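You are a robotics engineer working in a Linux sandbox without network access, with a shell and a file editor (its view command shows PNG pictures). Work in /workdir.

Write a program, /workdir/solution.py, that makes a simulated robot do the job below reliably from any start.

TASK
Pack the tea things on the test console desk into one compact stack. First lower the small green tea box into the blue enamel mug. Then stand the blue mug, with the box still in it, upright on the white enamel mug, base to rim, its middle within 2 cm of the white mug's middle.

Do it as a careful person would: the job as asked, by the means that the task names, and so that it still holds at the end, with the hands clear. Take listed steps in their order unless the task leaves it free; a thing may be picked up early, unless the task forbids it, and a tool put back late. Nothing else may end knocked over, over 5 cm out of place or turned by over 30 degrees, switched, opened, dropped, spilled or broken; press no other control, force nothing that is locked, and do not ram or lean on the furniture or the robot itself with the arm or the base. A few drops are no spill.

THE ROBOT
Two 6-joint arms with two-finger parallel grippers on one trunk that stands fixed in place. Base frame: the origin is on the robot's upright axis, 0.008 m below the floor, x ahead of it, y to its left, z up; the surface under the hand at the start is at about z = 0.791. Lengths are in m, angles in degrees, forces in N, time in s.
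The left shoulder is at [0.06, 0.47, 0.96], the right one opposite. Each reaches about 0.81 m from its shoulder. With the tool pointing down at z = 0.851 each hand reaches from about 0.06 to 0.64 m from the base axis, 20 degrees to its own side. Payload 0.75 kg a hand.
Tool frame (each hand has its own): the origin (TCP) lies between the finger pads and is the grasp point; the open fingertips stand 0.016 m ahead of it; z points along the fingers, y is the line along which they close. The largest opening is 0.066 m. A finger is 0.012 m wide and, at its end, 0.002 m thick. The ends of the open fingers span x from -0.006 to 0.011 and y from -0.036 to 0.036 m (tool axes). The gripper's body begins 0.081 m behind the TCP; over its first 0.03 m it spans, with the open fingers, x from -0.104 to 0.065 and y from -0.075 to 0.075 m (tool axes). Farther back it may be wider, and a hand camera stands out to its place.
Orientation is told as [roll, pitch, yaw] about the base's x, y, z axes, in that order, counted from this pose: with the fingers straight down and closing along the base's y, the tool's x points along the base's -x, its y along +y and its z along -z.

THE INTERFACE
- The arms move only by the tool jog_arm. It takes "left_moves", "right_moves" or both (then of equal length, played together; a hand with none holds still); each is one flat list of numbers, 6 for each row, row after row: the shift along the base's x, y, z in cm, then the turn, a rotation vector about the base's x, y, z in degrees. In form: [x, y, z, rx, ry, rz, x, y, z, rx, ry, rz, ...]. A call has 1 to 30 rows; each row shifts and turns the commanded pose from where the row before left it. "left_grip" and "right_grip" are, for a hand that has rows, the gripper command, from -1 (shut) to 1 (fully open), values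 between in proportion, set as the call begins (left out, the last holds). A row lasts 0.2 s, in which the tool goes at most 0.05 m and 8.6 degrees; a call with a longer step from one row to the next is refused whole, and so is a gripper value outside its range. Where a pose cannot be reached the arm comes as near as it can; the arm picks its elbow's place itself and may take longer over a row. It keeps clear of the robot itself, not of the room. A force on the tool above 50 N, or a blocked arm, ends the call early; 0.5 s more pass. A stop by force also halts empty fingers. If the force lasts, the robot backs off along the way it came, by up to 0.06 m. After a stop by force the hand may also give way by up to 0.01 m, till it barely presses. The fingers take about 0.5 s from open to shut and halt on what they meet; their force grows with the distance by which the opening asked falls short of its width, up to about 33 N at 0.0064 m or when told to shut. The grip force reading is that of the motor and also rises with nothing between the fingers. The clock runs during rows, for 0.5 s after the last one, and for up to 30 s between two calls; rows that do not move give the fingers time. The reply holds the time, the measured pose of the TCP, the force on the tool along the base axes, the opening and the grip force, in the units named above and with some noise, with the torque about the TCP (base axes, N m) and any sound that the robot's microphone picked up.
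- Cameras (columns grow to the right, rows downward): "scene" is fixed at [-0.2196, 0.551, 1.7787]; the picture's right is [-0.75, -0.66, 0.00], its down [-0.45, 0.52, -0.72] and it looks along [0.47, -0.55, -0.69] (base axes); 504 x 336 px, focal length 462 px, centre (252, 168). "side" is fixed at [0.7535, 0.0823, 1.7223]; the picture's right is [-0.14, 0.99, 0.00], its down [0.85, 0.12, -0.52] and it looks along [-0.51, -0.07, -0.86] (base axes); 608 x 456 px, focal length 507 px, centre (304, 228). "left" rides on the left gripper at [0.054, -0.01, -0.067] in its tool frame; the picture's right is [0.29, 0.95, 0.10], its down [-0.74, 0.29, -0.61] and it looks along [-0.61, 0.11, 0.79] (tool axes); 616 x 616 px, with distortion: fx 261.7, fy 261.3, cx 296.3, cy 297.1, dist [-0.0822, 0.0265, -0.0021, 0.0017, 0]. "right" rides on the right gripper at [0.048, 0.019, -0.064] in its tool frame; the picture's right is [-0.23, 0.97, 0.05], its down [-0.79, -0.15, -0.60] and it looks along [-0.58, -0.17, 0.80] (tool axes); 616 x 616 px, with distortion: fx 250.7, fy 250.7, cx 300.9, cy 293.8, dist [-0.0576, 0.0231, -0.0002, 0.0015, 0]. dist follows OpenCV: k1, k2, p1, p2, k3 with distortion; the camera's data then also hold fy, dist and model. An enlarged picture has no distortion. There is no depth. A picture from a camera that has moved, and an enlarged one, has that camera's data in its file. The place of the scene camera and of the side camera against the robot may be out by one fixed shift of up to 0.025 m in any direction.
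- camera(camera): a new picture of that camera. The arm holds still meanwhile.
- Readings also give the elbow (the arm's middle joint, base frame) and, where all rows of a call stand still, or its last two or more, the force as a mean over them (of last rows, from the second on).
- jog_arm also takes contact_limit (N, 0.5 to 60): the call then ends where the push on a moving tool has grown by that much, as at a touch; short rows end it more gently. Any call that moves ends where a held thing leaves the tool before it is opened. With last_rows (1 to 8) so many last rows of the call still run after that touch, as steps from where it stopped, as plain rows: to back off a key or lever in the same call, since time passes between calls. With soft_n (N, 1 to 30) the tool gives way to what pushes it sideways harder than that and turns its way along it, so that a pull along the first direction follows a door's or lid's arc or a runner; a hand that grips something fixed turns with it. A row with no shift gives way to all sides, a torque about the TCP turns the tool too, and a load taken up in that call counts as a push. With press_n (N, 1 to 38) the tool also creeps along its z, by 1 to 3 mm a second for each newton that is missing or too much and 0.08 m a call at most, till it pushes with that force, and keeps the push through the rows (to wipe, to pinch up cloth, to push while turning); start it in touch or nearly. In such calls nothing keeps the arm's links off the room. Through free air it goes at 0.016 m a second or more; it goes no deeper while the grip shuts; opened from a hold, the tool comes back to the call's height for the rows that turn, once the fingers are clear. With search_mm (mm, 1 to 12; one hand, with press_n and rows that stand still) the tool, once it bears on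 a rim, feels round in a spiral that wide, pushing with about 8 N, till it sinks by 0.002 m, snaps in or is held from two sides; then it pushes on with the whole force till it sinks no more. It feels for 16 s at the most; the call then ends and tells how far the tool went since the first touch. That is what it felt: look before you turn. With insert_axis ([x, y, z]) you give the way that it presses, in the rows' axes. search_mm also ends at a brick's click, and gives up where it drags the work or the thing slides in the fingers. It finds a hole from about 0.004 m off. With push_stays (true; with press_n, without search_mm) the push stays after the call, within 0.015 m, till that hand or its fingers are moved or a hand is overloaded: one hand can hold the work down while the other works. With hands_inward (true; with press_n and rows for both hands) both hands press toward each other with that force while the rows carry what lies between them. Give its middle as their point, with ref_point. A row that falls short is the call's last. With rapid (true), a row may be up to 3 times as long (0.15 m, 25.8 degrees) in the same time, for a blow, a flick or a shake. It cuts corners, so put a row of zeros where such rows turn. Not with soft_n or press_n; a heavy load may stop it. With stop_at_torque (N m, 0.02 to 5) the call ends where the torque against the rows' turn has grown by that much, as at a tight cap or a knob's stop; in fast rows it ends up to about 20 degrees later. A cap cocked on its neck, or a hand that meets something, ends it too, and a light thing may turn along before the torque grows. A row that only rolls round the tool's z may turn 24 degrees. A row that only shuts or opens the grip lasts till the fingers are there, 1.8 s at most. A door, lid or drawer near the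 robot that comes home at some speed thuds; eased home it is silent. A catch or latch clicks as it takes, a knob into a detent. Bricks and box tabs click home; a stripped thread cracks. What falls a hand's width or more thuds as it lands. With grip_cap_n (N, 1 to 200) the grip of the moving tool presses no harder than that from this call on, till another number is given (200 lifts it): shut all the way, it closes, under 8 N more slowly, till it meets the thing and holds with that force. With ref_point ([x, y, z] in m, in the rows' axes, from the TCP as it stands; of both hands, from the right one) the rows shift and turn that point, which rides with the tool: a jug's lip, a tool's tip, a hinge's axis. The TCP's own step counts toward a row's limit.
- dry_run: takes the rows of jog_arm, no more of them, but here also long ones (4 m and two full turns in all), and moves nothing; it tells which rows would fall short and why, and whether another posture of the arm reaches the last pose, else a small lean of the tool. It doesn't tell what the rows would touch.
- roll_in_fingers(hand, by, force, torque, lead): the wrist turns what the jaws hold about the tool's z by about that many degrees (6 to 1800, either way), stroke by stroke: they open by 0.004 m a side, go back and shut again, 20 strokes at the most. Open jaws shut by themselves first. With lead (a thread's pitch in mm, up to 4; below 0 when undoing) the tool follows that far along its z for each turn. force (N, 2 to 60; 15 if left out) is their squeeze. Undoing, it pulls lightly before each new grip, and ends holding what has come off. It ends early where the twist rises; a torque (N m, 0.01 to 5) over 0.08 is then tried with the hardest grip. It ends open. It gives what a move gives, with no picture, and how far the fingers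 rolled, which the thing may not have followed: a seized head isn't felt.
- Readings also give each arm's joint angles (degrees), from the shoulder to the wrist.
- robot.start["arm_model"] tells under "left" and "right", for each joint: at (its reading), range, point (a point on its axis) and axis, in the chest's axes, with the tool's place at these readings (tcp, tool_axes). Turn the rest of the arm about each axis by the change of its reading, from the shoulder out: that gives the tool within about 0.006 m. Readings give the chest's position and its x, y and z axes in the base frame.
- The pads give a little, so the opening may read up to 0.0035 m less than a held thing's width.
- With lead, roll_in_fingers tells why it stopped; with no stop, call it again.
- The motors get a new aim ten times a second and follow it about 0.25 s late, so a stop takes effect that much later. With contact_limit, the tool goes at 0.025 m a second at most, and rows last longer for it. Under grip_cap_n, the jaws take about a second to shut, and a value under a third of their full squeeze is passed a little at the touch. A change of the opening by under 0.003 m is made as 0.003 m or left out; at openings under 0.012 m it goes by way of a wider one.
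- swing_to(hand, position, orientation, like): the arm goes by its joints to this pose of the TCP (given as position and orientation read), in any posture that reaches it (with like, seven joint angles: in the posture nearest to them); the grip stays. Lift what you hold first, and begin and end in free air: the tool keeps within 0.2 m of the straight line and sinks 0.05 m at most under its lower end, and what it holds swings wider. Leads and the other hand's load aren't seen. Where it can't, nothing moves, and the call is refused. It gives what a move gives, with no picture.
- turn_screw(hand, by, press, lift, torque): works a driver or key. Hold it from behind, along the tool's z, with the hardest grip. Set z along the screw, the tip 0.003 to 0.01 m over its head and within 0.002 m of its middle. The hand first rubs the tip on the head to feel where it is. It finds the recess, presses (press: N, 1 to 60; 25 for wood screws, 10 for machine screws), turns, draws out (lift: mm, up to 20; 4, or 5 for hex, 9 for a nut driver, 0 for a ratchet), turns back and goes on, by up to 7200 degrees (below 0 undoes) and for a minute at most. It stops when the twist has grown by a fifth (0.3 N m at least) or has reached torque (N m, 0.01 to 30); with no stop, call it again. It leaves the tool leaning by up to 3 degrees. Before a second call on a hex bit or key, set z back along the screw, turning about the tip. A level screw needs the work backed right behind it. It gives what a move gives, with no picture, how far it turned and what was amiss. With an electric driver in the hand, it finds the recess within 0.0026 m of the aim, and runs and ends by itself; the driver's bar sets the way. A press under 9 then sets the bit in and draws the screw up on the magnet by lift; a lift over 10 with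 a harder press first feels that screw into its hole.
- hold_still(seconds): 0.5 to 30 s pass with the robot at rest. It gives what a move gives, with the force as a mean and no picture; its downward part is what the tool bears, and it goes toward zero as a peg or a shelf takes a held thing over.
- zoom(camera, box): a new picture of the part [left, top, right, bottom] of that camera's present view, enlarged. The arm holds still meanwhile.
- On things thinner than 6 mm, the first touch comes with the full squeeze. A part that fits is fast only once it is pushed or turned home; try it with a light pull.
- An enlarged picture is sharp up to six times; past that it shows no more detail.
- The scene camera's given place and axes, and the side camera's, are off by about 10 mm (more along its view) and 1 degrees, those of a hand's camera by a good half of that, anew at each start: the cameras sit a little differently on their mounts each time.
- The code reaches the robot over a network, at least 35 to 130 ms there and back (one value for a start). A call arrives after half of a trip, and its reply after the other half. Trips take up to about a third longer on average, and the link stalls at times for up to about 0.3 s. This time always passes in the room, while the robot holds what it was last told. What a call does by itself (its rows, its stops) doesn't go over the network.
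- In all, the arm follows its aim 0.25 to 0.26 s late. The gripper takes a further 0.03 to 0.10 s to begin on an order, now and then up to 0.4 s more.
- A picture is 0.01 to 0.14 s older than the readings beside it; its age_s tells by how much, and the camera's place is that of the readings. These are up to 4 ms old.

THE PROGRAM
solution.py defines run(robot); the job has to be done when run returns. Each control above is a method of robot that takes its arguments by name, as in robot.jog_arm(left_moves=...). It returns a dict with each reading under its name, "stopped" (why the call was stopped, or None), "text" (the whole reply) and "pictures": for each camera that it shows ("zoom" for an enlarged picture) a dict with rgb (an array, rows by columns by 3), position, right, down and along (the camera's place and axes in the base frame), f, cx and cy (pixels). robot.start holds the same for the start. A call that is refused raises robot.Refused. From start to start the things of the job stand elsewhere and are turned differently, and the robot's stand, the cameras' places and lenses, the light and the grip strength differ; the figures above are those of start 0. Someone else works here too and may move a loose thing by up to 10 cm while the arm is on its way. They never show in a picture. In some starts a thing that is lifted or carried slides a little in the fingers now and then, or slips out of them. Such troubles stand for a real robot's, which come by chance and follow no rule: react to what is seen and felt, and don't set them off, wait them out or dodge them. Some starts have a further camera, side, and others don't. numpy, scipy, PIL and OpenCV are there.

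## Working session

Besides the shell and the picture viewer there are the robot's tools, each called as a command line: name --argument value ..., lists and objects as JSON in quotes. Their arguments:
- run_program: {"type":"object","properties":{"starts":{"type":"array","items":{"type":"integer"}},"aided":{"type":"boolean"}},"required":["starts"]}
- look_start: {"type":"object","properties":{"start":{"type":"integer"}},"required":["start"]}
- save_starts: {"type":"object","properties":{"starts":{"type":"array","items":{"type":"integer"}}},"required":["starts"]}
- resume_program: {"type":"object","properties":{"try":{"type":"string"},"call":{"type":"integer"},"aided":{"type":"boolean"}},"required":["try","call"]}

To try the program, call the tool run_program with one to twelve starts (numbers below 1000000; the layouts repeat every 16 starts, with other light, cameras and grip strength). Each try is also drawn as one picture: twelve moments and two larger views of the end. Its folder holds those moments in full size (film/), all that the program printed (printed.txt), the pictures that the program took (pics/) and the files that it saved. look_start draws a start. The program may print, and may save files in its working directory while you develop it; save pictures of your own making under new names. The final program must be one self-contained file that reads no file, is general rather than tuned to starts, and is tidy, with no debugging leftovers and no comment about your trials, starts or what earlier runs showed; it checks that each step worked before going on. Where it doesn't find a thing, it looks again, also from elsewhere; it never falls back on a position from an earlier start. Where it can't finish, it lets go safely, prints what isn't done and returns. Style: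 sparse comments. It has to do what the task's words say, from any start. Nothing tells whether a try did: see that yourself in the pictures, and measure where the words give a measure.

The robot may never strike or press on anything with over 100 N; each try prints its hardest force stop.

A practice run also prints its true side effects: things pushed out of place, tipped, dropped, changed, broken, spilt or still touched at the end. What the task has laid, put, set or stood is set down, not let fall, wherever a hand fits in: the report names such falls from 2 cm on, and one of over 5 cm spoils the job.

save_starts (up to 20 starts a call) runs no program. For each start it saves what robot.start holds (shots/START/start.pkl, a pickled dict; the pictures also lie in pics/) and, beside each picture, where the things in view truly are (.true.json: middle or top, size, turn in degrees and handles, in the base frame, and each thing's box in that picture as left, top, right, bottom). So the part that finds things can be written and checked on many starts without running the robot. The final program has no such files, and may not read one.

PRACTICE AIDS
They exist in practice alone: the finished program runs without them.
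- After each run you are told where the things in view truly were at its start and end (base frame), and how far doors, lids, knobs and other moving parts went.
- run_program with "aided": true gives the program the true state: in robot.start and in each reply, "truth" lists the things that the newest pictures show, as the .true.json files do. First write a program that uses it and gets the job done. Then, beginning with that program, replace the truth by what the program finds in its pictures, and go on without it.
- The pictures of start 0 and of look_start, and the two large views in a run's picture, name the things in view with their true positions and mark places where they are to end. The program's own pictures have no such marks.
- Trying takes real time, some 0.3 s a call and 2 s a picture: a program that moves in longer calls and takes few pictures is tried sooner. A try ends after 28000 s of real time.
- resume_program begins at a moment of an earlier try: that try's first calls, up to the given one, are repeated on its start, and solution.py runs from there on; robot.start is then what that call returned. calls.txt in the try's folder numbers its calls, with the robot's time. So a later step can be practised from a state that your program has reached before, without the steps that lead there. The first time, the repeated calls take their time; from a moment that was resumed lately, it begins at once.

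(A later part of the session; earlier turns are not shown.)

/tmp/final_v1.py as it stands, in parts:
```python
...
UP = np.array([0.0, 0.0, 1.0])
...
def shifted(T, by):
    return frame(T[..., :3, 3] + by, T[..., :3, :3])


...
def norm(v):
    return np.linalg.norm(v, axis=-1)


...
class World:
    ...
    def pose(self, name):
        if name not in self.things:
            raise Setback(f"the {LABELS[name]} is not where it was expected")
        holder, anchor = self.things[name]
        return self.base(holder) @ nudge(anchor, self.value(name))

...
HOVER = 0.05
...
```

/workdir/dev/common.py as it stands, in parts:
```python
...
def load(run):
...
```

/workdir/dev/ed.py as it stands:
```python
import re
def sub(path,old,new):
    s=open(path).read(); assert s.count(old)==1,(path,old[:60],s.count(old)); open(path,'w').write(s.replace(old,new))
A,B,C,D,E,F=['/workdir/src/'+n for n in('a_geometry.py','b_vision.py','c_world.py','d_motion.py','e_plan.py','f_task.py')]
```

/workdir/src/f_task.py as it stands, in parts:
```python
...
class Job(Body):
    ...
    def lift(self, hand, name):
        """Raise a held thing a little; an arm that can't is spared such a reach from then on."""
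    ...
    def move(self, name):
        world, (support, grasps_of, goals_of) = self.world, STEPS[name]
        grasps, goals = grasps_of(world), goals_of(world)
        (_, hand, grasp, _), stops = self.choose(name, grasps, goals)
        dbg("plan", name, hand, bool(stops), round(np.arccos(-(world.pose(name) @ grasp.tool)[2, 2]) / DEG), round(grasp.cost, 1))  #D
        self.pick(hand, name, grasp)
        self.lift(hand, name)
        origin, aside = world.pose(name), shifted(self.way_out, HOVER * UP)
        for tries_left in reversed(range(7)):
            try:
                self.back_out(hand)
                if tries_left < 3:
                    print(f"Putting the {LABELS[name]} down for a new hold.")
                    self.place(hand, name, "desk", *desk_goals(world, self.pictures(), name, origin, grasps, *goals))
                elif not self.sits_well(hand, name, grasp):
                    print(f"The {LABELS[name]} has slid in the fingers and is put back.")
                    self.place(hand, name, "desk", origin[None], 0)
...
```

View /workdir/runs/021_start221/film.png

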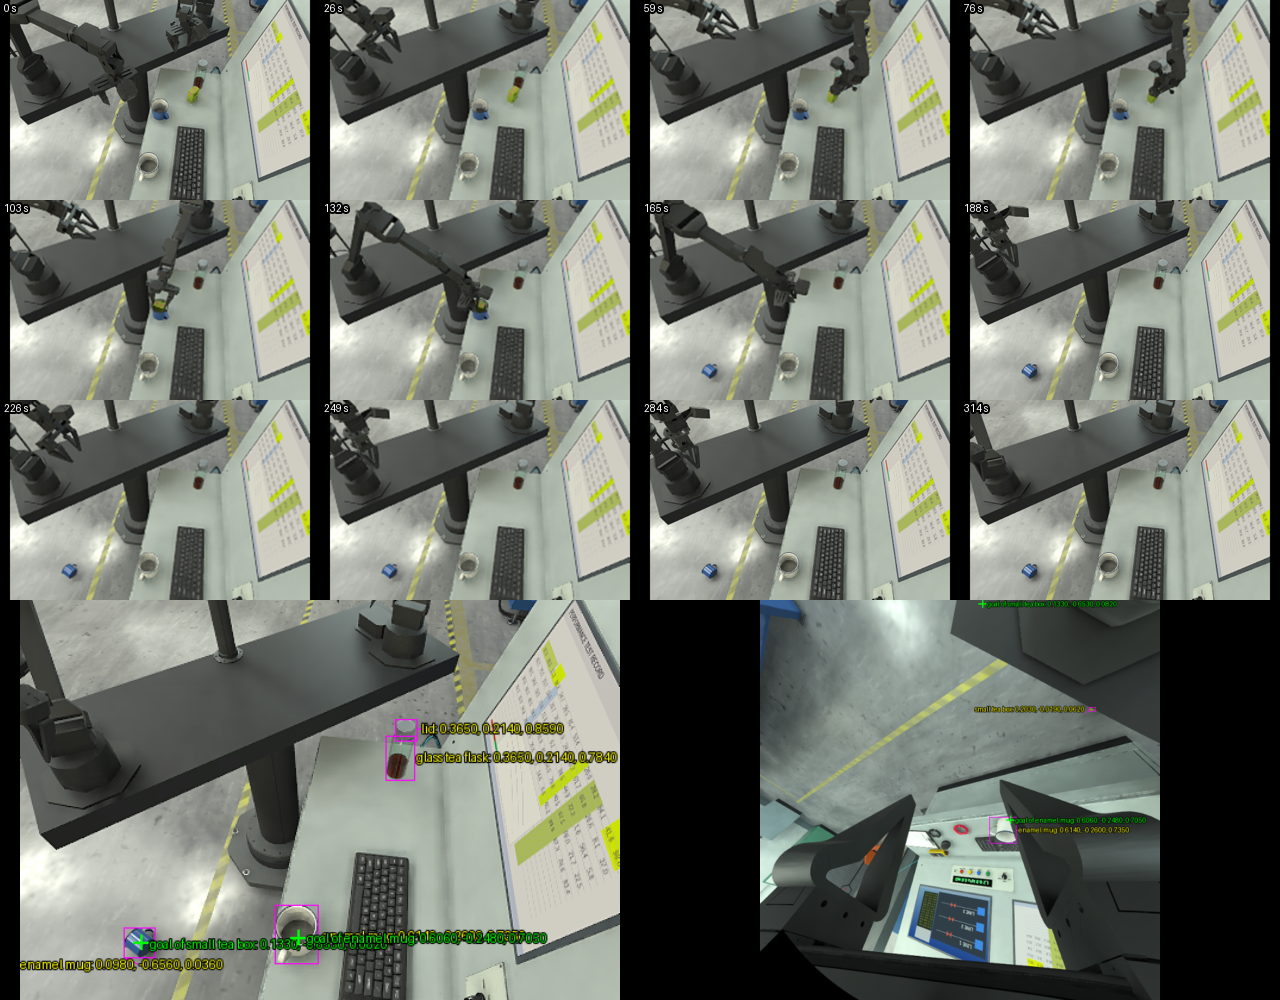

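View /workdir/runs/021_start226/film.png

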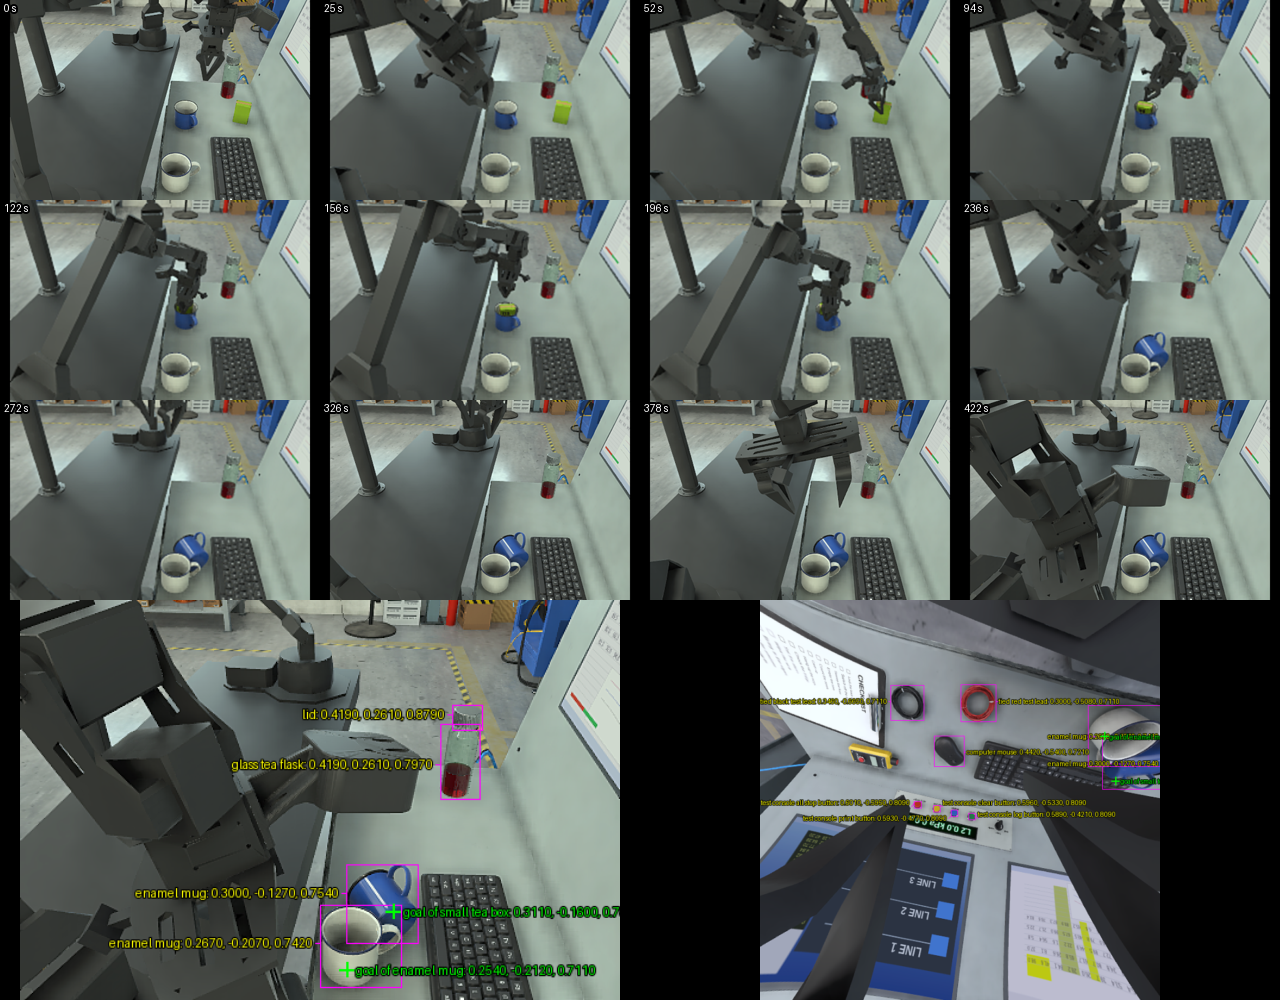

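```bash
cd /workdir && for s in 221 226; do echo == $s; awk '/^plan blue/{f=1} f' runs/021_start$s/dbg.txt | grep -v "^  see $" | cut -c1-170 | head -60; done; cat dev/calls.py dev/pics.py
```

```text
== 221
plan blue right False 18 1.9
route right 1 [272. 275. 268. 253. 231. 203. 171. 137. 124. 117.  88.  61.  41.  29.]
  #101 blue [416.3 -65.7 734. ] y3 t0.1 box [401.1 -65.7 742.3] y33 t0.3 white [ 610.7 -263.   734. ] y-60 t0.0 s0.887
  see blue: sc77/103 ri85/106 le112/127 si110/126 | box: sc32/32 ri64/72 le45/45 si48/54
  #105 blue [417.6 -64.6 731.7] y3 t0.1 box [402.2 -64.4 740.2] y33 t0.3 white [ 612.3 -261.4  731.6] y-60 t0.0 s0.887
pick err [ -9.7 -10.8  58.7  -0.7   0.1   0.4]
  see blue: sc57/69 ri73/95 le104/119 si101/117
  #114 blue [417.4 -65.  731.6] y3 t0.1 box [402.  -64.9 740.1] y33 t0.3 white [ 612.1 -261.9  731.6] y-60 t0.0 s0.887
pick err [-5.  -3.2 29.2 -0.1  0.2  0.1]
  see blue: sc34/52x ri75/95 le101/116 si92/109
  #120 blue [417.2 -65.  731.5] y3 t0.2 box [401.8 -64.8 739.9] y33 t0.3 white [ 612.1 -262.1  731.4] y-60 t0.0 s0.887
pick err [ 0.3 -0.5  0.6 -0.1  0.1  0. ]
pick end [ 0.3 -0.5  0.6 -0.1  0.1  0. ]
width 0.0036 0.0032 28.9
  see blue: sc29/66x ri30/81x le38/111x si79/94x
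  see blue: sc55/65 ri68/88 le101/121 si94/109
  #126 blue [415.9 -77.8 743.5] y-4 t15.6 box [399.6 -74.  748.9] y26 t15.8 white [ 612.1 -262.   731.3] y-60 t0.0 s0.887
held [  7.1 -22.4  23.7  17.4  -1.6   2.3] [ 4.   3.2 17.6] 0.0043
route right 1 [-29.  37.  98. 144. 156. 156. 132.  81.]
  see blue: sc34/43 ri76/87 le95/112 si100/115
  #136 blue [409.9 -66.  811.7] y8 t0.9 box [394.6 -67.1 820.5] y38 t1.2 white [ 612.  -261.9  731.3] y-60 t0.0 s0.887
place err [ 0.6 -0.4 44.6 -0.1  0.2  4.6] 0.0043
  see blue: sc27/40x ri63/84 le97/111 si98/115
  #144 blue [408.9 -67.6 781.4] y-0 t0.7 box [393.6 -66.6 790.1] y30 t1.0 white [ 612.  -261.8  731.3] y-60 t0.0 s0.887
final err [-0.4  0.1 14.3  0.   0.  -3.3] -1
  see blue: sc30/39 ri76/87 le102/115 si99/114
  #149 blue [410.8 -68.  766.7] y2 t0.3 box [395.5 -67.4 775.3] y32 t0.7 white [ 612.  -261.7  731.3] y-60 t0.0 s0.887
final err [ 1.7 -0.7 -0.5 -0.  -0.3 -1.4] -1
SOUND heard thud, thud, thud, thud
route right 1 [ 35.  44.  60.  80. 102. 126. 136. 156. 176. 194. 207. 216. 218. 214.]
  see blue: sc0/127x ri0/119x le0/122x si0/126x | box: sc0/55x ri0/47x le0/42x si0/53x
  see blue: sc0/127x ri0/119x le12/118x si14/95x
  see box: sc0/55x ri0/47x le0/42x si0/53x
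LOST ['blue', 'box']
  #157 white [ 612.  -261.7  731.3] y-60 t0.0 s0.887
  see blue: sc0/135x ri30/139x le10/114x
  see blue: sc0/80x ri18/130x le58/99x
  see blue: sc0/124x ri15/139x le0/48x
  see blue: sc0/65x ri18/125x le69/95x
  #174 white [ 612.  -261.7  731.3] y-60 t0.0 s0.887
  see blue: sc0/136x ri16/139x le14/59x
  see blue: sc23/131x ri16/127x le0/25x
  see blue: sc0/75x le41/140x si18/137x
  see blue: le19/129x si13/80x
  #191 white [ 612.  -261.7  731.3] y-60 t0.0 s0.887
  see blue: sc10/128x ri0/2x
  see blue: sc10/90x ri0/4x
  see blue: sc0/63x le0/0x si18/137x
  see blue: le0/0x si17/97x
  #206 white [ 612.  -261.7  731.3] y-60 t0.0 s0.887
  see blue: sc0/134x le0/72x
  see blue: sc12/90x le20/73x
  see blue: sc0/63x ri0/115x le0/0x si18/137x
  see blue: sc0/43x ri0/67x le0/0x si9/68x
  #223 white [ 612.  -261.7  731.3] y-60 t0.0 s0.887
SETBACK the blue mug and the tea box can't be seen
  see blue: sc0/107x ri33/139x le11/116x
  see blue: sc10/110x ri18/132x le51/97x
  see blue: sc0/124x ri17/139x le0/43x
  see blue: sc0/59x ri19/136x le71/93x
== 226
plan blue right False 9 2.8
route right 1 [246. 250. 246. 234. 215. 191. 164. 134. 102.  71.  43.  42.  41.  27.]
  #96 blue [267.7  39.  739.5] y-54 t0.2 box [255.9  50.8 748.4] y-9 t0.3 white [ 269.5 -207.1  739.7] y18 t0.0 s0.900
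  see blue: sc92/116 ri85/95 le78/89 si79/92 | box: sc31/31 ri60/70 le45/49 si46/46
  #100 blue [268.   39.  739.1] y-54 t0.2 box [256.1  51.3 747.9] y-9 t0.4 white [ 270.  -206.8  739.2] y18 t0.0 s0.900
pick err [ 3.5 -3.  53.1 -0.8  0.5  0.2]
  see blue: sc82/103 ri74/94 le70/84 si70/82
  #109 blue [268.2  39.3 738.9] y-54 t0.3 box [256.2  51.6 747.8] y-9 t0.5 white [ 270.  -206.5  739.1] y18 t0.0 s0.899
pick err [ 2.7 -0.4 30.3 -0.1 -0.1 -0.2]
  see blue: sc50/60 ri67/87 le58/71 si62/72
  #117 blue [268.1  39.2 739. ] y-54 t0.3 box [256.2  51.5 747.9] y-10 t0.5 white [ 270.1 -206.5  739.2] y18 t0.0 s0.899
pick err [ 1.2 -0.2 -0.5 -0.3 -0.4  0.3]
pick end [-0.1  0.6 -0.3  0.   0.1  0.2]
width 0.0034 0.0028 21.8
  see blue: sc76/91 ri51/68 le66/77 si61/67
  #124 blue [270.   31.  755.6] y-53 t7.9 box [258.3  44.  763.6] y-8 t8.3 white [ 269.3 -206.5  739.2] y18 t0.0 s0.897
held [ 3.1  9.4 15.7 -6.5 -2.3 -0.2] [-4.  -2.  12.4] 0.0043
route right 1 [-19.  22.  22.  36.  49.  37.  24.  23.]
  see blue: sc68/77 ri57/68 le96/112 si73/89
  #131 blue [267.9  37.4 817.2] y-59 t1.0 box [257.   50.7 826. ] y-14 t1.5 white [ 269.3 -206.4  739.2] y18 t0.0 s0.897
place err [-0.8  0.5 44.2 -0.2  0.1 -4.7] 0.0041
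  see blue: sc70/83 ri63/72 le89/104 si74/87
  #140 blue [269.5  38.1 787.9] y-55 t0.7 box [257.7  50.6 796.7] y-10 t1.2 white [ 269.3 -206.4  739.3] y18 t0.0 s0.897
final err [ 0.   0.9 14.9  0.2  0.  -0.6] -1
  see blue: sc65/78 ri60/72 le89/96 si77/86
  #145 blue [269.1  38.3 770.5] y-52 t1.2 box [256.9  50.3 779.3] y-7 t1.7 white [ 269.3 -206.4  739.3] y18 t0.0 s0.897
final err [-0.9  0.4 -2.5 -0.3  0.3  1.8] -1
route right 1 [ 24.  39.  50.  70.  96. 122. 148. 171. 191. 207. 218. 224. 223. 214.]
  see blue: sc80/90 ri85/108 le49/67 si68/107 | box: sc0/42x ri0/43x le33/37x si29/58x
  see box: sc42/43 ri42/46 le46/50 si60/69
  #153 blue [273.3  32.6 740.3] y-37 t1.1 box [264.6  42.6 748.4] y13 t1.4 white [ 269.3 -204.4  739. ] y18 t0.0 s0.897
plan blue right False 9 2.3
route right 1 [221. 226. 223. 213. 197. 176. 151. 124.  95.  66.  54.  52.  42.  29.]
  #155 blue [273.3  32.6 740.3] y-37 t1.1 box [264.6  42.6 748.4] y13 t1.4 white [ 269.3 -204.4  739. ] y18 t0.0 s0.897
  see blue: sc101/115 ri79/95 le82/95 si71/82 | box: sc33/34 ri59/67 le44/50 si36/43
  #159 blue [273.5  32.8 739.3] y-37 t0.5 box [264.5  42.8 748. ] y14 t1.3 white [ 269.3 -204.2  738.8] y18 t0.0 s0.897
pick err [ 5.1 -1.5 66.5  1.   0.1 -0.5]
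  see blue: sc88/97 ri73/89 le76/87 si59/68
  #168 blue [273.6  32.8 738.9] y-37 t0.3 box [264.5  42.8 747.7] y14 t1.2 white [ 269.4 -204.1  738.6] y18 t0.0 s0.897
pick err [ 2.5 -0.5 31.9  0.3  0.1 -0.4]
  see blue: sc63/71 ri61/83 le63/79 si56/59
  #177 blue [273.8  33.1 738.7] y-35 t0.2 box [264.7  42.9 747.7] y14 t1.2 white [ 269.4 -204.1  738.5] y18 t0.0 s0.897
pick err [ 0.1  0.4  1.3  0.3 -0.3 -1.3]
pick end [-0.2  0.3  0.6  0.1  0.1  0.3]
width 0.0024 0.0028 22.5
  see blue: sc65/74 ri48/64 le85/97 si57/59
  #186 blue [277.9  34.5 774. ] y-32 t1.3 box [268.2  43.9 782.9] y18 t1.5 white [ 269.3 -204.2  738.6] y18 t0.0 s0.897
held [ 2.4  2.3  1.2 -1.6 -0.3 -3.2] [-4.5 -1.8  0.8] 0.0024
route right 1 [  5.  35.  45.  53.  58.  75.  92. 100.  99.  88.  69.  41.  24.]
STOPPED stopped in row 7 (right hand): the held thing left the tool; the commanded pose is now the measured one
SETBACK stopped in row 7 (right hand): the held thing left the tool; the commanded pose is now the measured one
route right 1 [ 92.  91.  96. 104. 115. 128. 142. 157. 171. 184. 196. 206. 212. 214.]
  see blue: sc18/133x ri18/126x le31/136x si21/125x
  see blue: sc43/101x ri43/119x le46/129x si55/139x
  see blue: sc20/103x ri23/115x le30/134x si21/122x
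  see blue: sc46/97x ri47/121x le37/127x si45/140x
  #215 white [ 269.3 -204.2  738.6] y18 t0.0 s0.897
  see blue: sc17/133x ri17/124x le19/136x si9/126x
  see blue: sc37/132x ri44/121x le19/134x si22/140x
  see blue: sc27/120x ri20/111x le26/133x si22/123x
exec(open('/workdir/dev/common.py').read())
log=load(sys.argv[1]); a,b=int(sys.argv[2]),int(sys.argv[3]); h=sys.argv[4]
for k in range(a,min(b+1,len(log))):
    n,A,r=log[k]
    if isinstance(r,str): print(k,r); continue
    if n in('zoom','camera'): continue
    print(k,n,len(A.get(h+'_moves',[]))//6,np.array(r[h+'_position'])*1000,r[h+'_contact_force'],r[h+'_gripper_width'],r[h+'_grip_force'],np.delete(r[h+'_joint angles'],2),r['text'].split('\n')[0][:160] if 'all rows' not in r['text'][:30] else '')
if len(sys.argv)>5: print(log[int(sys.argv[5])][2]['text'])
# pics.py run from to [cols]
exec(open('/workdir/dev/common.py').read())
if os.path.exists('/tmp/a.png'): os.remove('/tmp/a.png')
log=load(sys.argv[1]); a,b=int(sys.argv[2]),int(sys.argv[3]); cols=int(sys.argv[4]) if len(sys.argv)>4 else 2
mont([p['file'] for n,A,r in log[a:b+1] if not isinstance(r,str) for p in r['pictures'].values()],cols,1100//cols if cols<3 else 1400//cols)
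```

```bash
cd /workdir && export OMP_NUM_THREADS=1; python3 dev/calls.py 021_start221 118 157 right; echo; python3 dev/calls.py 021_start226 117 153 right; echo;  python3 dev/calls.py 021_start226 177 195 right; python3 dev/pics.py 021_start221 145 149 2
```

```text
121 jog_arm 7 [427.1 -94.9 764.2] [-8.3, -9.3, 7.9] 0.0036 28.9 [46.8 39.8 91.6 -6.2 30.7 23.2] time: 138.9
122 jog_arm 5 [418.7 -97.3 798.8] [10.4, 11.2, -8.7] 0.0043 29.7 [47.2 34.8 92.8 -5.  35.1 22.1] time: 140.5
127 jog_arm 17 [422.7 -96.3 861.8] [1.4, 0.5, 4.0] 0.0043 28.9 [ 39.4  29.1  90.8  24.6  44.7 -10.1] time: 146.3
128 jog_arm 3 [424.9 -96.4 860. ] [-14.3, -9.8, -0.6] 0.0043 29.0 [ 39.2  29.6  90.2  24.6  45.1 -10.1] time: 147.4
129 jog_arm 3 [424.2 -95.6 861.1] [0.5, -0.1, -11.7] 0.0043 28.8 [ 39.2  29.6  90.1  24.9  45.3 -10.3] time: 148.6
130 jog_arm 3 [425.  -95.3 861.6] [1.3, 0.0, -10.0] 0.0043 29.1 [39.2 29.6 89.9 24.7 45.3 -9.8] time: 149.8
131 jog_arm 3 [425.4 -95.1 862. ] [9.5, 6.4, -9.9] 0.0043 29.0 [39.2 29.6 89.8 24.7 45.3 -9.8] time: 151.0
132 jog_arm 3 [425.4 -95.1 862.1] [4.8, 5.8, -10.5] 0.0043 28.8 [39.2 29.6 89.8 24.7 45.3 -9.8] time: 152.2
137 jog_arm 4 [424.8 -95.4 834.2] [2.1, 0.1, 3.5] 0.0043 29.0 [40.  31.4 93.  25.  38.4 -6.9] time: 154.6
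138 jog_arm 3 [423.9 -97.  833. ] [8.0, 7.8, -7.4] 0.0043 28.9 [39.9 31.4 93.2 25.2 38.6 -6.5] time: 155.8
139 jog_arm 3 [422.  -96.9 831.1] [12.7, 10.1, -7.1] 0.0043 29.6 [39.9 31.4 93.7 25.8 38.1 -7.2] time: 157.0
140 jog_arm 3 [422.3 -97.  831.7] [-2.7, -0.3, -9.4] 0.0043 28.8 [39.9 31.4 93.5 25.4 38.5 -7.2] time: 158.2
145 jog_arm 5 [426.1 -96.3 816.9] [-11.6, -9.2, 2.6] 0.0043 28.6 [ 39.2  33.9  92.4  27.8  38.4 -13.2] time: 160.7
150 jog_arm 7 [427.1 -95.9 817.3] [-9.7, -7.9, 2.2] 0.0162 0.1 [ 39.2  33.9  92.4  27.8  38.1 -13.1] time: 163.7
151 jog_arm 5 [ 425.2 -104.2  873.6] [5.0, 5.1, -8.5] 0.0162 0.1 [38.5 26.8 92.5 25.1 44.  -9.9] time: 165.3
152 jog_arm 28 [ 217.  -308.2 1077.9] [7.4, 5.0, 7.2] 0.0162 0.1 [ 43.4 -46.5 129.2   3.1  65.8   1.7] time: 171.7
153 jog_arm 7 [ 216.5 -308.  1077.8] [7.3, 3.9, 5.8] 0.0653 0.0 [ 44.  -46.6 129.2   2.5  65.8   2.3] time: 174.1

118 jog_arm 3 [252.4  12.7 767.8] [2.4, 7.1, -3.7] 0.0154 0.1 [  65.3   49.4   69.3    8.5   64.6 -110.6] time: 130.3
119 jog_arm 7 [252.3  12.7 767.8] [1.4, 5.7, 0.5] 0.0034 21.8 [  65.3   49.4   69.3    8.5   64.6 -110.6] time: 132.4
120 jog_arm 5 [254.5  10.6 802.7] [-2.0, -1.9, -8.3] 0.0043 21.5 [  65.1   46.4   67.8    7.9   70.  -109.9] time: 134.0
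125 jog_arm 16 [250.8  11.  859.6] [2.4, 4.3, 4.7] 0.0041 21.7 [  65.6   36.7   74.3    7.8   66.3 -108.7] time: 138.7
126 jog_arm 3 [250.5  11.3 859.4] [-1.8, -3.8, -7.4] 0.0041 22.6 [  65.6   36.7   74.4    7.9   66.2 -108.7] time: 139.9
127 jog_arm 3 [250.5  13.  860.8] [-1.2, -3.5, -7.4] 0.0041 21.9 [  65.6   36.7   74.1    8.1   66.2 -108.8] time: 141.1
132 jog_arm 4 [255.8  12.9 833.1] [2.0, 4.2, 3.5] 0.0041 21.9 [  64.9   39.5   74.7    8.9   63.2 -114.5] time: 143.4
133 jog_arm 3 [253.3  10.  829.2] [7.1, 14.1, -2.3] 0.0041 22.2 [  65.    39.5   75.5    8.9   62.9 -115.2] time: 144.6
134 jog_arm 3 [253.6  12.  832.4] [-5.2, -13.0, -5.6] 0.0041 21.7 [  65.1   39.5   74.8    8.7   63.5 -114.9] time: 145.7
135 jog_arm 3 [254.3  13.3 832.5] [7.9, 15.9, -3.2] 0.0041 22.0 [  65.1   39.5   74.8    8.7   63.  -114.9] time: 146.9
136 jog_arm 3 [253.9  12.1 831.4] [6.6, 15.3, -3.2] 0.0041 21.5 [  64.9   39.5   75.1    9.2   63.  -114.8] time: 148.1
141 jog_arm 5 [253.5  12.  814.5] [2.6, 4.9, 4.1] 0.0041 21.6 [  65.    41.2   75.4    9.4   61.4 -115.6] time: 150.3
146 jog_arm 7 [254.4  11.7 814.3] [-0.6, 0.4, -0.3] 0.0161 0.0 [  64.9   41.2   75.4    9.2   61.4 -115.6] time: 154.0
147 jog_arm 5 [257.7   9.2 864. ] [-1.7, -1.8, -8.4] 0.0161 0.0 [  64.4   37.1   72.8    8.9   68.4 -114.7] time: 155.6
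148 jog_arm 28 [ 217.8 -315.4 1074.6] [6.6, 2.4, 8.6] 0.0161 0.0 [ 45.5 -47.1 129.8  -1.4  66.4  -0.5] time: 161.9
149 jog_arm 7 [ 217.8 -315.1 1074.7] [0.0, 1.7, 2.5] 0.066 0.1 [ 45.6 -47.1 129.8  -1.4  66.3  -0.4] time: 164.9

178 jog_arm 3 [263.4  -1.2 770.8] [-10.6, -18.8, 1.8] 0.0156 0.1 [  63.8   49.1   69.4    7.5   67.2 -124.3] time: 191.8
179 jog_arm 3 [264.6  -0.9 769.9] [-8.5, -17.3, 3.2] 0.0156 0.1 [  63.8   49.4   69.1    7.2   67.2 -124.6] time: 193.0
180 jog_arm 3 [264.6   0.7 769.8] [-9.3, -17.6, 3.4] 0.0156 0.1 [  63.8   49.6   68.7    7.6   67.2 -124.8] time: 194.2
181 jog_arm 7 [265.7   3.  770.1] [-9.8, -19.3, 3.0] 0.0024 22.5 [  63.8   49.8   68.     7.6   67.4 -124.7] time: 196.3
182 jog_arm 5 [266.5   2.8 806.3] [-2.7, -2.8, -10.3] 0.0024 21.9 [  63.6   46.8   66.6    7.5   72.5 -123.9] time: 197.9
187 jog_arm 27 [297.3 -42.6 938.7] [-1.5, -2.9, -0.4] 0.0 15.5 [  58.5   32.8   65.6    6.    87.7 -129.2] time: 201.2
188 swing_to 0 [297.3 -42.4 940.1] [-7.9, -12.0, -7.3] 0.0 15.4 [  58.5   32.8   65.3    6.    88.  -129.2] time: 202.0
189 hold_still 0 [297.7 -42.4 940.6] [-8.0, -12.2, -6.4] 0.0 15.4 [  58.4   32.8   65.2    6.    88.1 -129.2] time: 204.1
190 hold_still 0 [297.7 -42.4 940.6] [-7.0, -11.7, -5.8] 0.0 15.0 [  58.4   32.8   65.2    6.    88.1 -129.2] time: 206.1
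191 jog_arm 7 [298.3 -42.7 940.7] [-2.2, -3.3, -3.0] 0.012 0.0 [  58.4   32.8   65.2    5.8   88.  -129.2] time: 209.1
192 jog_arm 30 [ 220.6 -310.8 1077.7] [4.3, 7.2, 5.8] 0.012 0.2 [ 46.  -45.5 128.3  -1.5  67.   -2.4] time: 215.8
193 jog_arm 4 [ 219.5 -315.8 1079. ] [4.6, 7.2, 7.4] 0.012 0.1 [ 45.  -46.7 128.8  -1.1  67.2  -0.9] time: 217.2
194 jog_arm 7 [ 219.4 -315.8 1079. ] [-0.7, 0.8, 2.0] 0.066 0.1 [ 45.  -46.8 128.8  -1.1  67.2  -0.8] time: 220.0
195 jog_arm 0 [ 219.4 -315.8 1079. ] [-1.5, 1.4, 2.7] 0.066 0.1 [ 45.  -46.8 128.8  -1.1  67.2  -0.8] time: 222.6
```

View /tmp/a.png

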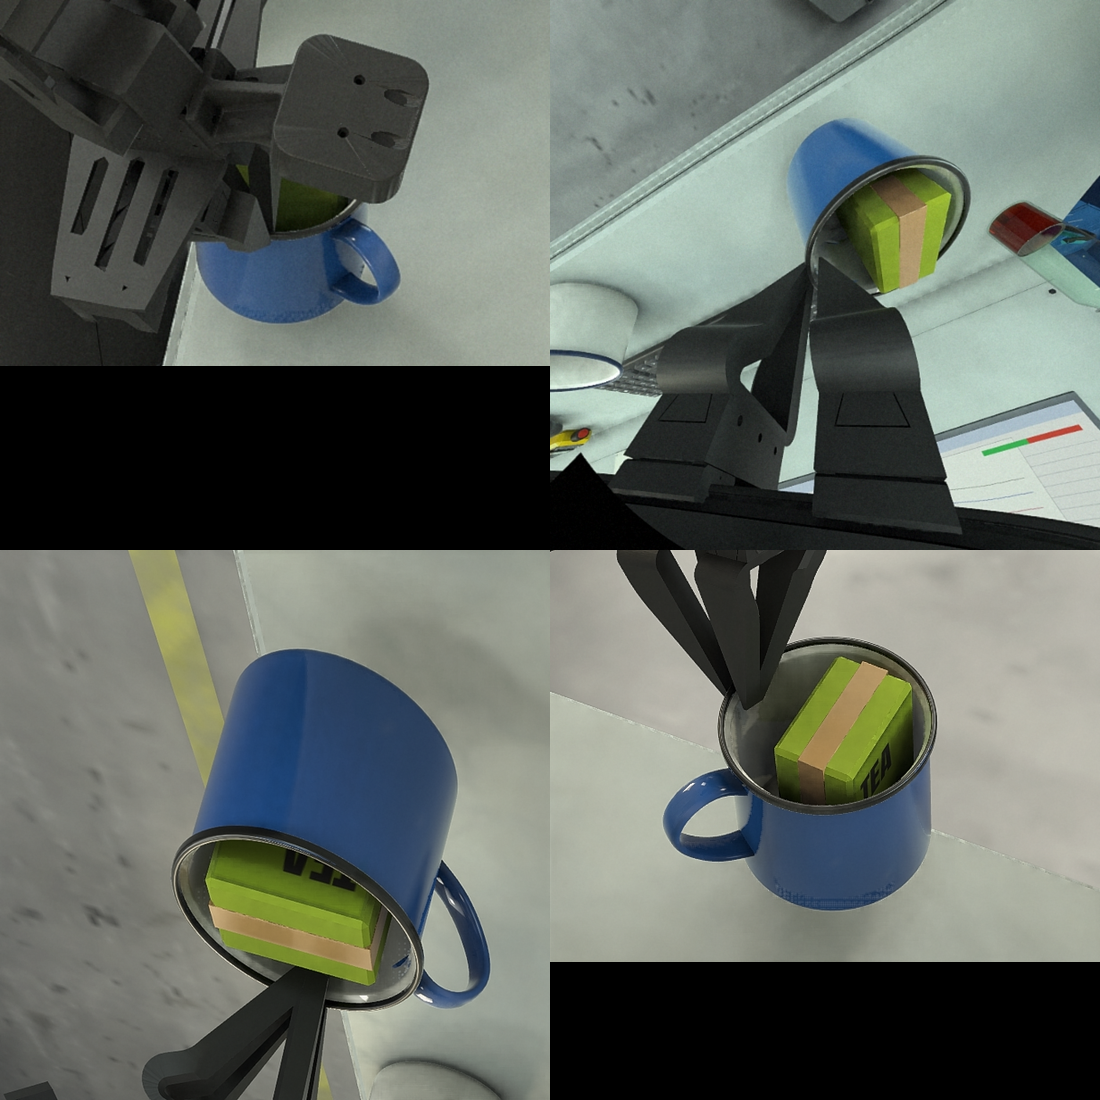

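```bash
cd /workdir && export OMP_NUM_THREADS=1; python3 - <<'E'
exec(open('/workdir/dev/ed.py').read())
sub(F,'''        self.lift(hand, name)
        origin, aside = world.pose(name), shifted(self.way_out, HOVER * UP)
''','''        origin = world.pose(name)
        self.lift(hand, name)
        aside = shifted(self.way_out, HOVER * UP)
''')
E
grep -n "origin" /tmp/final_v1.py | sed -n 1,20p; cat dev/common.py
cat > dev/slips.py <<'E'
exec(open('/workdir/dev/common.py').read())
n=0
for f in sorted(glob.glob('runs/0*/log.pkl')):
    if f<'runs/007': continue
    n+=1
    log=[x for x in pickle.load(open(f,'rb')) if not isinstance(x[2],str)]
    g=None
    for k,(name,A,r) in enumerate(log):
        if 'grip_cap_n' in A:
            h='left' if 'left_moves' in A else 'right'; g=(h,'mug' if A['grip_cap_n']==200 else 'box',np.array(r[h+'_position']),r[h+'_gripper_width'],r[h+'_grip_force'])
        if r.get('stopped') and 'left the tool' in r['stopped'] and g:
            d=np.array(r[g[0]+'_position'])-g[2]
            print(f.split('/')[1],k,g[1],'up %.0f mm, aside %.0f mm'%(d[2]*1000,norm(d[:2])*1000),'width',g[3],'grip',g[4],r['stopped'][:18],len(A.get(g[0]+'_moves',[]))//6)
print(n)
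E
python3 dev/slips.py; grep -l "has slid" runs/*/printed.txt
```

```text
1284:def desk_goals(world, views, name, origin, grasps, goals, goal_costs):
1285:    """Poses on the bare desk, rated by the way from a thing's origin and the way on to its goals."""
1289:    faces = [levelled(origin[:3, :3])] + ([np.eye(3)] if origin[2, 2] < 0.7 else [])
1290:    for spot, face in itertools.product([origin[:2, 3]] + desk_spots(world), faces):
1297:        costs.append(cost + 20 * norm(spot - origin[:2, 3]) + 0.7 * np.abs(turns))
1607:        origin, aside = world.pose(name), shifted(self.way_out, HOVER * UP)
1613:                    self.place(hand, name, "desk", *desk_goals(world, self.pictures(), name, origin, grasps, *goals))
1616:                    self.place(hand, name, "desk", origin[None], 0)
import glob,pickle,json,sys,time,os
sys.path.insert(0,'/workdir/dev')
for _f in sorted(glob.glob('/workdir/src/*.py')): exec(compile(open(_f).read(),_f,'exec'))
from mont import mont
np.set_printoptions(precision=2,suppress=True,linewidth=220)
def truth_of(things):
    out={}
    mugs=sorted([t for t in things if 'mug' in t['name']],key=lambda t:-t['centre'][1]-10*(t['centre'][2]))
    if len(mugs)==2:
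        for n,t in zip(('blue','white'),mugs):
            s=sum(t['size'])/(.1242+.09+.0842); R=about(2,t['yaw']*DEG)
            out[n]=frame(np.array(t['centre'])-R@[HANDLE_OFFSET*s,0,MUG_HEIGHT*s/2],R); out['size']=s
        out['desk']=(out['white'][2,3]*2+t['foot_top_z'][0])/3
    for t in things:
        if 'tea box' in t['name']: out['box']=frame(t['centre'],about(2,t['yaw']*DEG))
        if 'flask' in t['name']: out['flask']=np.array(t['centre'])
    return out
def shot(s):
    d=pickle.load(open(f'/workdir/shots/{s}/start.pkl','rb')); T={}
    for f in glob.glob(f'/workdir/shots/{s}/pics/*.true.json'):
        for t in json.load(open(f))['things']: T[(t['name'],tuple(t['centre']))]=t
    return d,truth_of(list(T.values())),list(T.values())
def draw(im,view,name,pose,size,col,K=1,hidden=None):
    for pts,*_ in outline(name,inverse(pose)[:3,3],size):
        P=apply(pose,pts)
        if hidden is not None: P=P[~hidden(P)]
        for u in (view.pixels(P)+.5)*K-.5:
            if abs(u).max()<5000: cv2.circle(im,(int(round(u[0])),int(round(u[1]))),1,col,-1)
def none(p): return np.zeros(len(p),bool)
from PIL import Image
MM=np.array([1000]*3+[1/DEG]*3)
def dbg(*a): print(*a)
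def load(run):
    run=glob.glob(f'/workdir/runs/{run}')[0]
    log=pickle.load(open(run+'/log.pkl','rb'))
    files=sorted(f for f in glob.glob(run+'/pics/*.png') if not os.path.basename(f).startswith('000'))
    k=0
    for n,a,r in log[1:]:
        if isinstance(r,str): continue
        for c,p in r['pictures'].items():
            assert files[k].endswith(c+'.png'),(files[k],c)
            p['file']=files[k]; k+=1
    return log
def with_rgb(r):
    return {**r,'pictures':{c:({**p,'rgb':np.array(Image.open(p['file']).convert('RGB'))} if 'rgb' not in p else p) for c,p in r['pictures'].items()}}
class Replay:
    class Refused(Exception): pass
    class End(BaseException): pass
    def __init__(s,run): s.log=load(run); s.start=s.log[0][2]; s.k=0
    def __getattr__(s,n):
        def f(**k):
            s.k+=1
            if s.k>=len(s.log) or s.log[s.k][0]!=n or s.log[s.k][1].get('camera')!=k.get('camera'): raise s.End((s.k,n))
            r=s.log[s.k][2]
            if isinstance(r,str): raise s.Refused(r)
            return with_rgb(r)
        return f
exec(open('/workdir/dev/dbg.py').read())
_arms=None
def world_of(st):
    global _arms
    import copy
    if _arms is None: d=shot(0)[0]; _arms={h:Arm(h,d) for h in HANDS}
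    w=World.__new__(World); w.__dict__.update(copy.deepcopy(st)); w.arms=_arms; return w
def view_of(c,p):
    rgb=np.array(Image.open(p['file']).convert('RGB')); v=View(c,{**p,'rgb':rgb}); v.rgb=rgb; return v
def cases(pat='*'):
    for f in sorted(glob.glob(f'/workdir/dev/cases/{pat}.pkl')):
        for c in pickle.load(open(f,'rb')):
            c['run']=os.path.basename(f)[:-4]; yield c
007_start0 58 box up 127 mm, aside 50 mm width 0.0421 grip 8.8 stopped in row 5 ( 26
007_start7 121 mug up 87 mm, aside 103 mm width 0.0061 grip 19.7 stopped in row 4 ( 30
008_start11 48 box up 38 mm, aside 6 mm width 0.0369 grip 8.8 stopped in row 5 ( 5
010_start109 126 mug up 86 mm, aside 18 mm width 0.0035 grip 33.1 stopped in row 4 ( 26
011_start16 49 box up 39 mm, aside 13 mm width 0.057 grip 7.3 stopped in row 5 ( 5
011_start16 88 box up 40 mm, aside 17 mm width 0.057 grip 7.9 stopped in row 5 ( 5
012_start18 107 box up 42 mm, aside 13 mm width 0.0511 grip 7.5 stopped in row 5 ( 5
012_start18 166 box up 120 mm, aside 49 mm width 0.0513 grip 7.4 stopped in row 7 ( 30
012_start18 287 box up 228 mm, aside 186 mm width 0.0596 grip 7.6 stopped in row 9 ( 19
013_start23 112 box up 56 mm, aside 2 mm width 0.0597 grip 5.5 stopped in row 5 ( 5
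013_start23 205 box up 160 mm, aside 60 mm width 0.0591 grip 6.2 stopped in row 5 ( 30
014_start31 70 box up 36 mm, aside 2 mm width 0.0322 grip 8.6 stopped in row 5 ( 5
014_start32 64 box up 113 mm, aside 33 mm width 0.0569 grip 8.4 stopped in row 5 ( 28
014_start32 234 mug up 181 mm, aside 16 mm width 0.0065 grip 33.1 stopped in row 5 ( 17
014_start32 277 mug up 109 mm, aside 39 mm width 0.0076 grip 32.6 stopped in row 4 ( 28
014_start33 75 box up 117 mm, aside 40 mm width 0.0437 grip 7.6 stopped in row 4 ( 25
015_start33 70 box up 134 mm, aside 202 mm width 0.0437 grip 7.1 stopped in row 23  25
015_start33 264 mug up 38 mm, aside 16 mm width 0.0054 grip 24.9 stopped in row 5 ( 5
017_start209 123 mug up 40 mm, aside 17 mm width 0.0055 grip 33.2 stopped in row 5 ( 5
017_start209 237 mug up 40 mm, aside 13 mm width 0.005 grip 32.7 stopped in row 5 ( 5
021_start224 133 mug up 38 mm, aside 10 mm width 0.004 grip 25.4 stopped in row 5 ( 5
021_start226 187 mug up 169 mm, aside 55 mm width 0.0024 grip 22.5 stopped in row 7 ( 27
76
runs/021_start221/printed.txt
runs/021_start226/printed.txt
```

```bash
cd /workdir && cat dev/layoutsim.py dev/scen_drop.py dev/logger.py dev/dbg.py
```

```text
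exec(open('/workdir/dev/common.py').read())
W=pickle.load(open('/workdir/dev/layouts.pkl','rb')); dbg=lambda *a:None
def tilt(T): return round(np.arccos(-T[2,2])/DEG)
def find_clutter(world,views): world.clutter=-np.ones(desk_grid(CLUTTER_STEP).shape[:2])
def desk_spots(world,_d=desk_spots): return _d(world)[::5]
def layout(seed):
    rng=np.random.default_rng(seed); w=world_of(list(W.values())[rng.integers(len(W))]); s=w.size()
    R=about(2,yaw_of(w.panel)); d=w.panel[:3,3]@R[:,0]; t0=(w.flasks[0]@R)[1]-0.28 if abs(yaw_of(w.panel))>.3 else 0
    t0+=rng.uniform(-.04,.04)
    at=lambda n,t:R@[d+n,t0+t,w.desk()]
    while True:
        box=frame(at(rng.uniform(-.2,-.035),rng.uniform(-.03,.21))+BOX_HALF[2]*s*UP,about(2,rng.uniform(0,6.3)))
        flask=at(rng.uniform(-.19,-.065),rng.uniform(.19,.4)); blue=frame(at(rng.uniform(-.36,-.18)*s,rng.uniform(.02,.2)),R@about(2,rng.uniform(-1.1,0.2)))
        white=frame(at(rng.uniform(-.37,-.22)*s,rng.uniform(-.32,-.07)),about(2,rng.uniform(0,6.3)))
        if norm((box[:3,3]-flask)[:2])>.108*s and norm((box-blue)[:2,3])>.13*s and norm(blue[:3,3]-flask)>.13 and norm((blue-white)[:2,3])>.15 and min(blue[0,3],white[0,3])>.235: break
    w.flasks=[flask]
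    for n,p in(('box',box),('blue',blue),('white',white)): w.put(n,p,spread(.002,.002,2,2))
    return w,f"{seed} s{s:.2f} d{d:.2f} box {((box[:3,3]@R-[d,0,0])[:2]*1000).astype(int)} y{(yaw_of(box)-yaw_of(w.panel))/DEG%180:.0f} fl {((flask-box[:3,3])@R*1000).astype(int)[:2]}"
def one(seed):
    w,line=layout(seed); job=Job.__new__(Job); job.world=w; job.pictures=lambda:[]; worst=0
    for name in('box','blue'):
        support,go,ga=STEPS[name]
        for step in range(3):
            try:
                p,stops=job.choose(name,go(w),ga(w)); worst=max(worst,p.cost)
                T=w.pose(name)@p.grasp.tool; G=p.goal@inverse(p.grasp.held)
                line+=f" [{name} {p.cost:.1f}{p.hand[0]} t{tilt(T)} w{p.grasp.width*1000:.0f}{' relay' if stops else ''}]"
                try:
                    w.tool=lambda hand,read=None: w.arms[p.hand].forward(mirrored(p.hand,LOOKOUTS[0])); line+='a'; plan_route(w,p.hand,backed_off(T,.065))
                    w.tool=lambda hand,read=None: backed_off(T,.04)
                    w.put(name,w.tool(0)@p.grasp.held,spread(.002,.002,2,2),p.hand); line+='c'
                    plan_route(w,p.hand,shifted(G,PAUSES['desk' if stops else support][0]*UP))
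                finally: del w.tool; w.put(name,p.goal,spread(.002,.002,2,2),'blue' if name=='box' and not stops else 'desk')
            except Setback as e: return 999,line+' FAIL '+name+' '+str(e)[:12]
            if not stops: break
    return worst,line
if __name__=='__main__':
    from multiprocessing import Pool
    seeds=range(int(sys.argv[1]),int(sys.argv[2])) if len(sys.argv)==3 else map(int,sys.argv[1].split(','))
    with Pool(2) as p: res=p.map(one,seeds,1)
    c=np.array([r[0] for r in res]); print(np.histogram(c,[0,8,12,16,22,30,998,1000])[0])
    for k,l in sorted(res)[::-1]:
        if k>22 or len(sys.argv)==2: print(l)


# ======== development only: let go on the way, to practise finding and retaking what has fallen
_plain=run
def run(robot):
    rng=np.random.default_rng(int(abs(robot.start['pictures']['scene']['position'][0])*1e6))
    todo=list(DROPS); old=Job.travel
    def travel(self,hand,goal):
        w=self.world; load=[n for n in w.things if w.things[n][0]==hand]
        if not load or load[0] not in todo: return old(self,hand,goal)
        todo.remove(load[0]); route=plan_route(w,hand,goal); self.stand_by(OTHER[hand],route)
        k=int(len(route)*rng.uniform(*DROPS[load[0]])); dbg('DROP',load,k,len(route))
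        self.follow(hand,self.joints_for(hand,route[1:k]))
        if load[0]=='box':
            T=w.tool(hand); self.jog(hand,[self.command[hand]@frame(R=about(int(rng.integers(2)),rng.choice([-1,1])*38*DEG))])
        dbg_state(self)
        self.grip(hand,w.opening(hand)+0.02); self.grip(hand,0); raise Setback('let go on purpose')
    Job.travel=travel
    _plain(robot)
DROPS={'box':(0.12,0.3)}


# ======== development only
import pickle as _pk, time as _time, traceback as _tb
class _Log:
    def __init__(s, robot):
        s.robot, s.start, s.Refused = robot, robot.start, robot.Refused; s.log=[('start',{},robot.start)]
    def __getattr__(s, n):
        def f(**k):
            try: r = getattr(s.robot, n)(**k)
            except s.robot.Refused as e:
                dbg('REFUSED', n, e); s.log.append((n,k,str(e))); raise
            s.log.append((n, k, {**r,'pictures':{c:{a:b for a,b in p.items() if a!='rgb'} for c,p in r['pictures'].items()}}))
            if r.get('stopped'): dbg('STOPPED', r['stopped'])
            for key in r:
                if 'sound' in key or 'heard' in key: dbg('SOUND', key, r[key])
            return r
        return f
_F=[]
def dbg(*a):
    if not _F: _F.append(open('dbg.txt','w')); np.set_printoptions(precision=1,suppress=True,linewidth=200)
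    print(*a,file=_F[0],flush=True)
MM=np.array([1000]*3+[1/DEG]*3)
_run=run
def run(robot):
    L=_Log(robot); t=_time.time(); c=_time.process_time()
    try: _run(L)
    finally:
        dbg('real',round(_time.time()-t),'cpu',round(_time.process_time()-c)); _pk.dump(L.log,open('log.pkl','wb'))
def dbg_sightings(world,S,held):
    H={(s.view.camera,s.name):s for s in held}
    dbg('  see',' | '.join(n+': '+' '.join(f"{s.view.camera[:2]}{H.get((s.view.camera,n),s).matched}/{H.get((s.view.camera,n),s).expected}{'' if (s.view.camera,n) in H else 'x'}" for s in S if s.name==n) for n in dict.fromkeys(s.name for s in S)))
def dbg_state(job):
    w=job.world
    dbg('  #%d'%(job.robot.k if 'k' in job.robot.__dict__ else len(job.robot.log)-1),' '.join('%s %s y%.0f t%.1f'%(n,np.round(point(w.pose(n),np.array([HANDLE_OFFSET,0,MUG_HEIGHT/2])*w.size()*(n!='box'))*1000,1),yaw_of(w.pose(n))/DEG,tilt_of(w.pose(n))/DEG) for n in sorted(w.things)),'s%.3f'%w.size())
```

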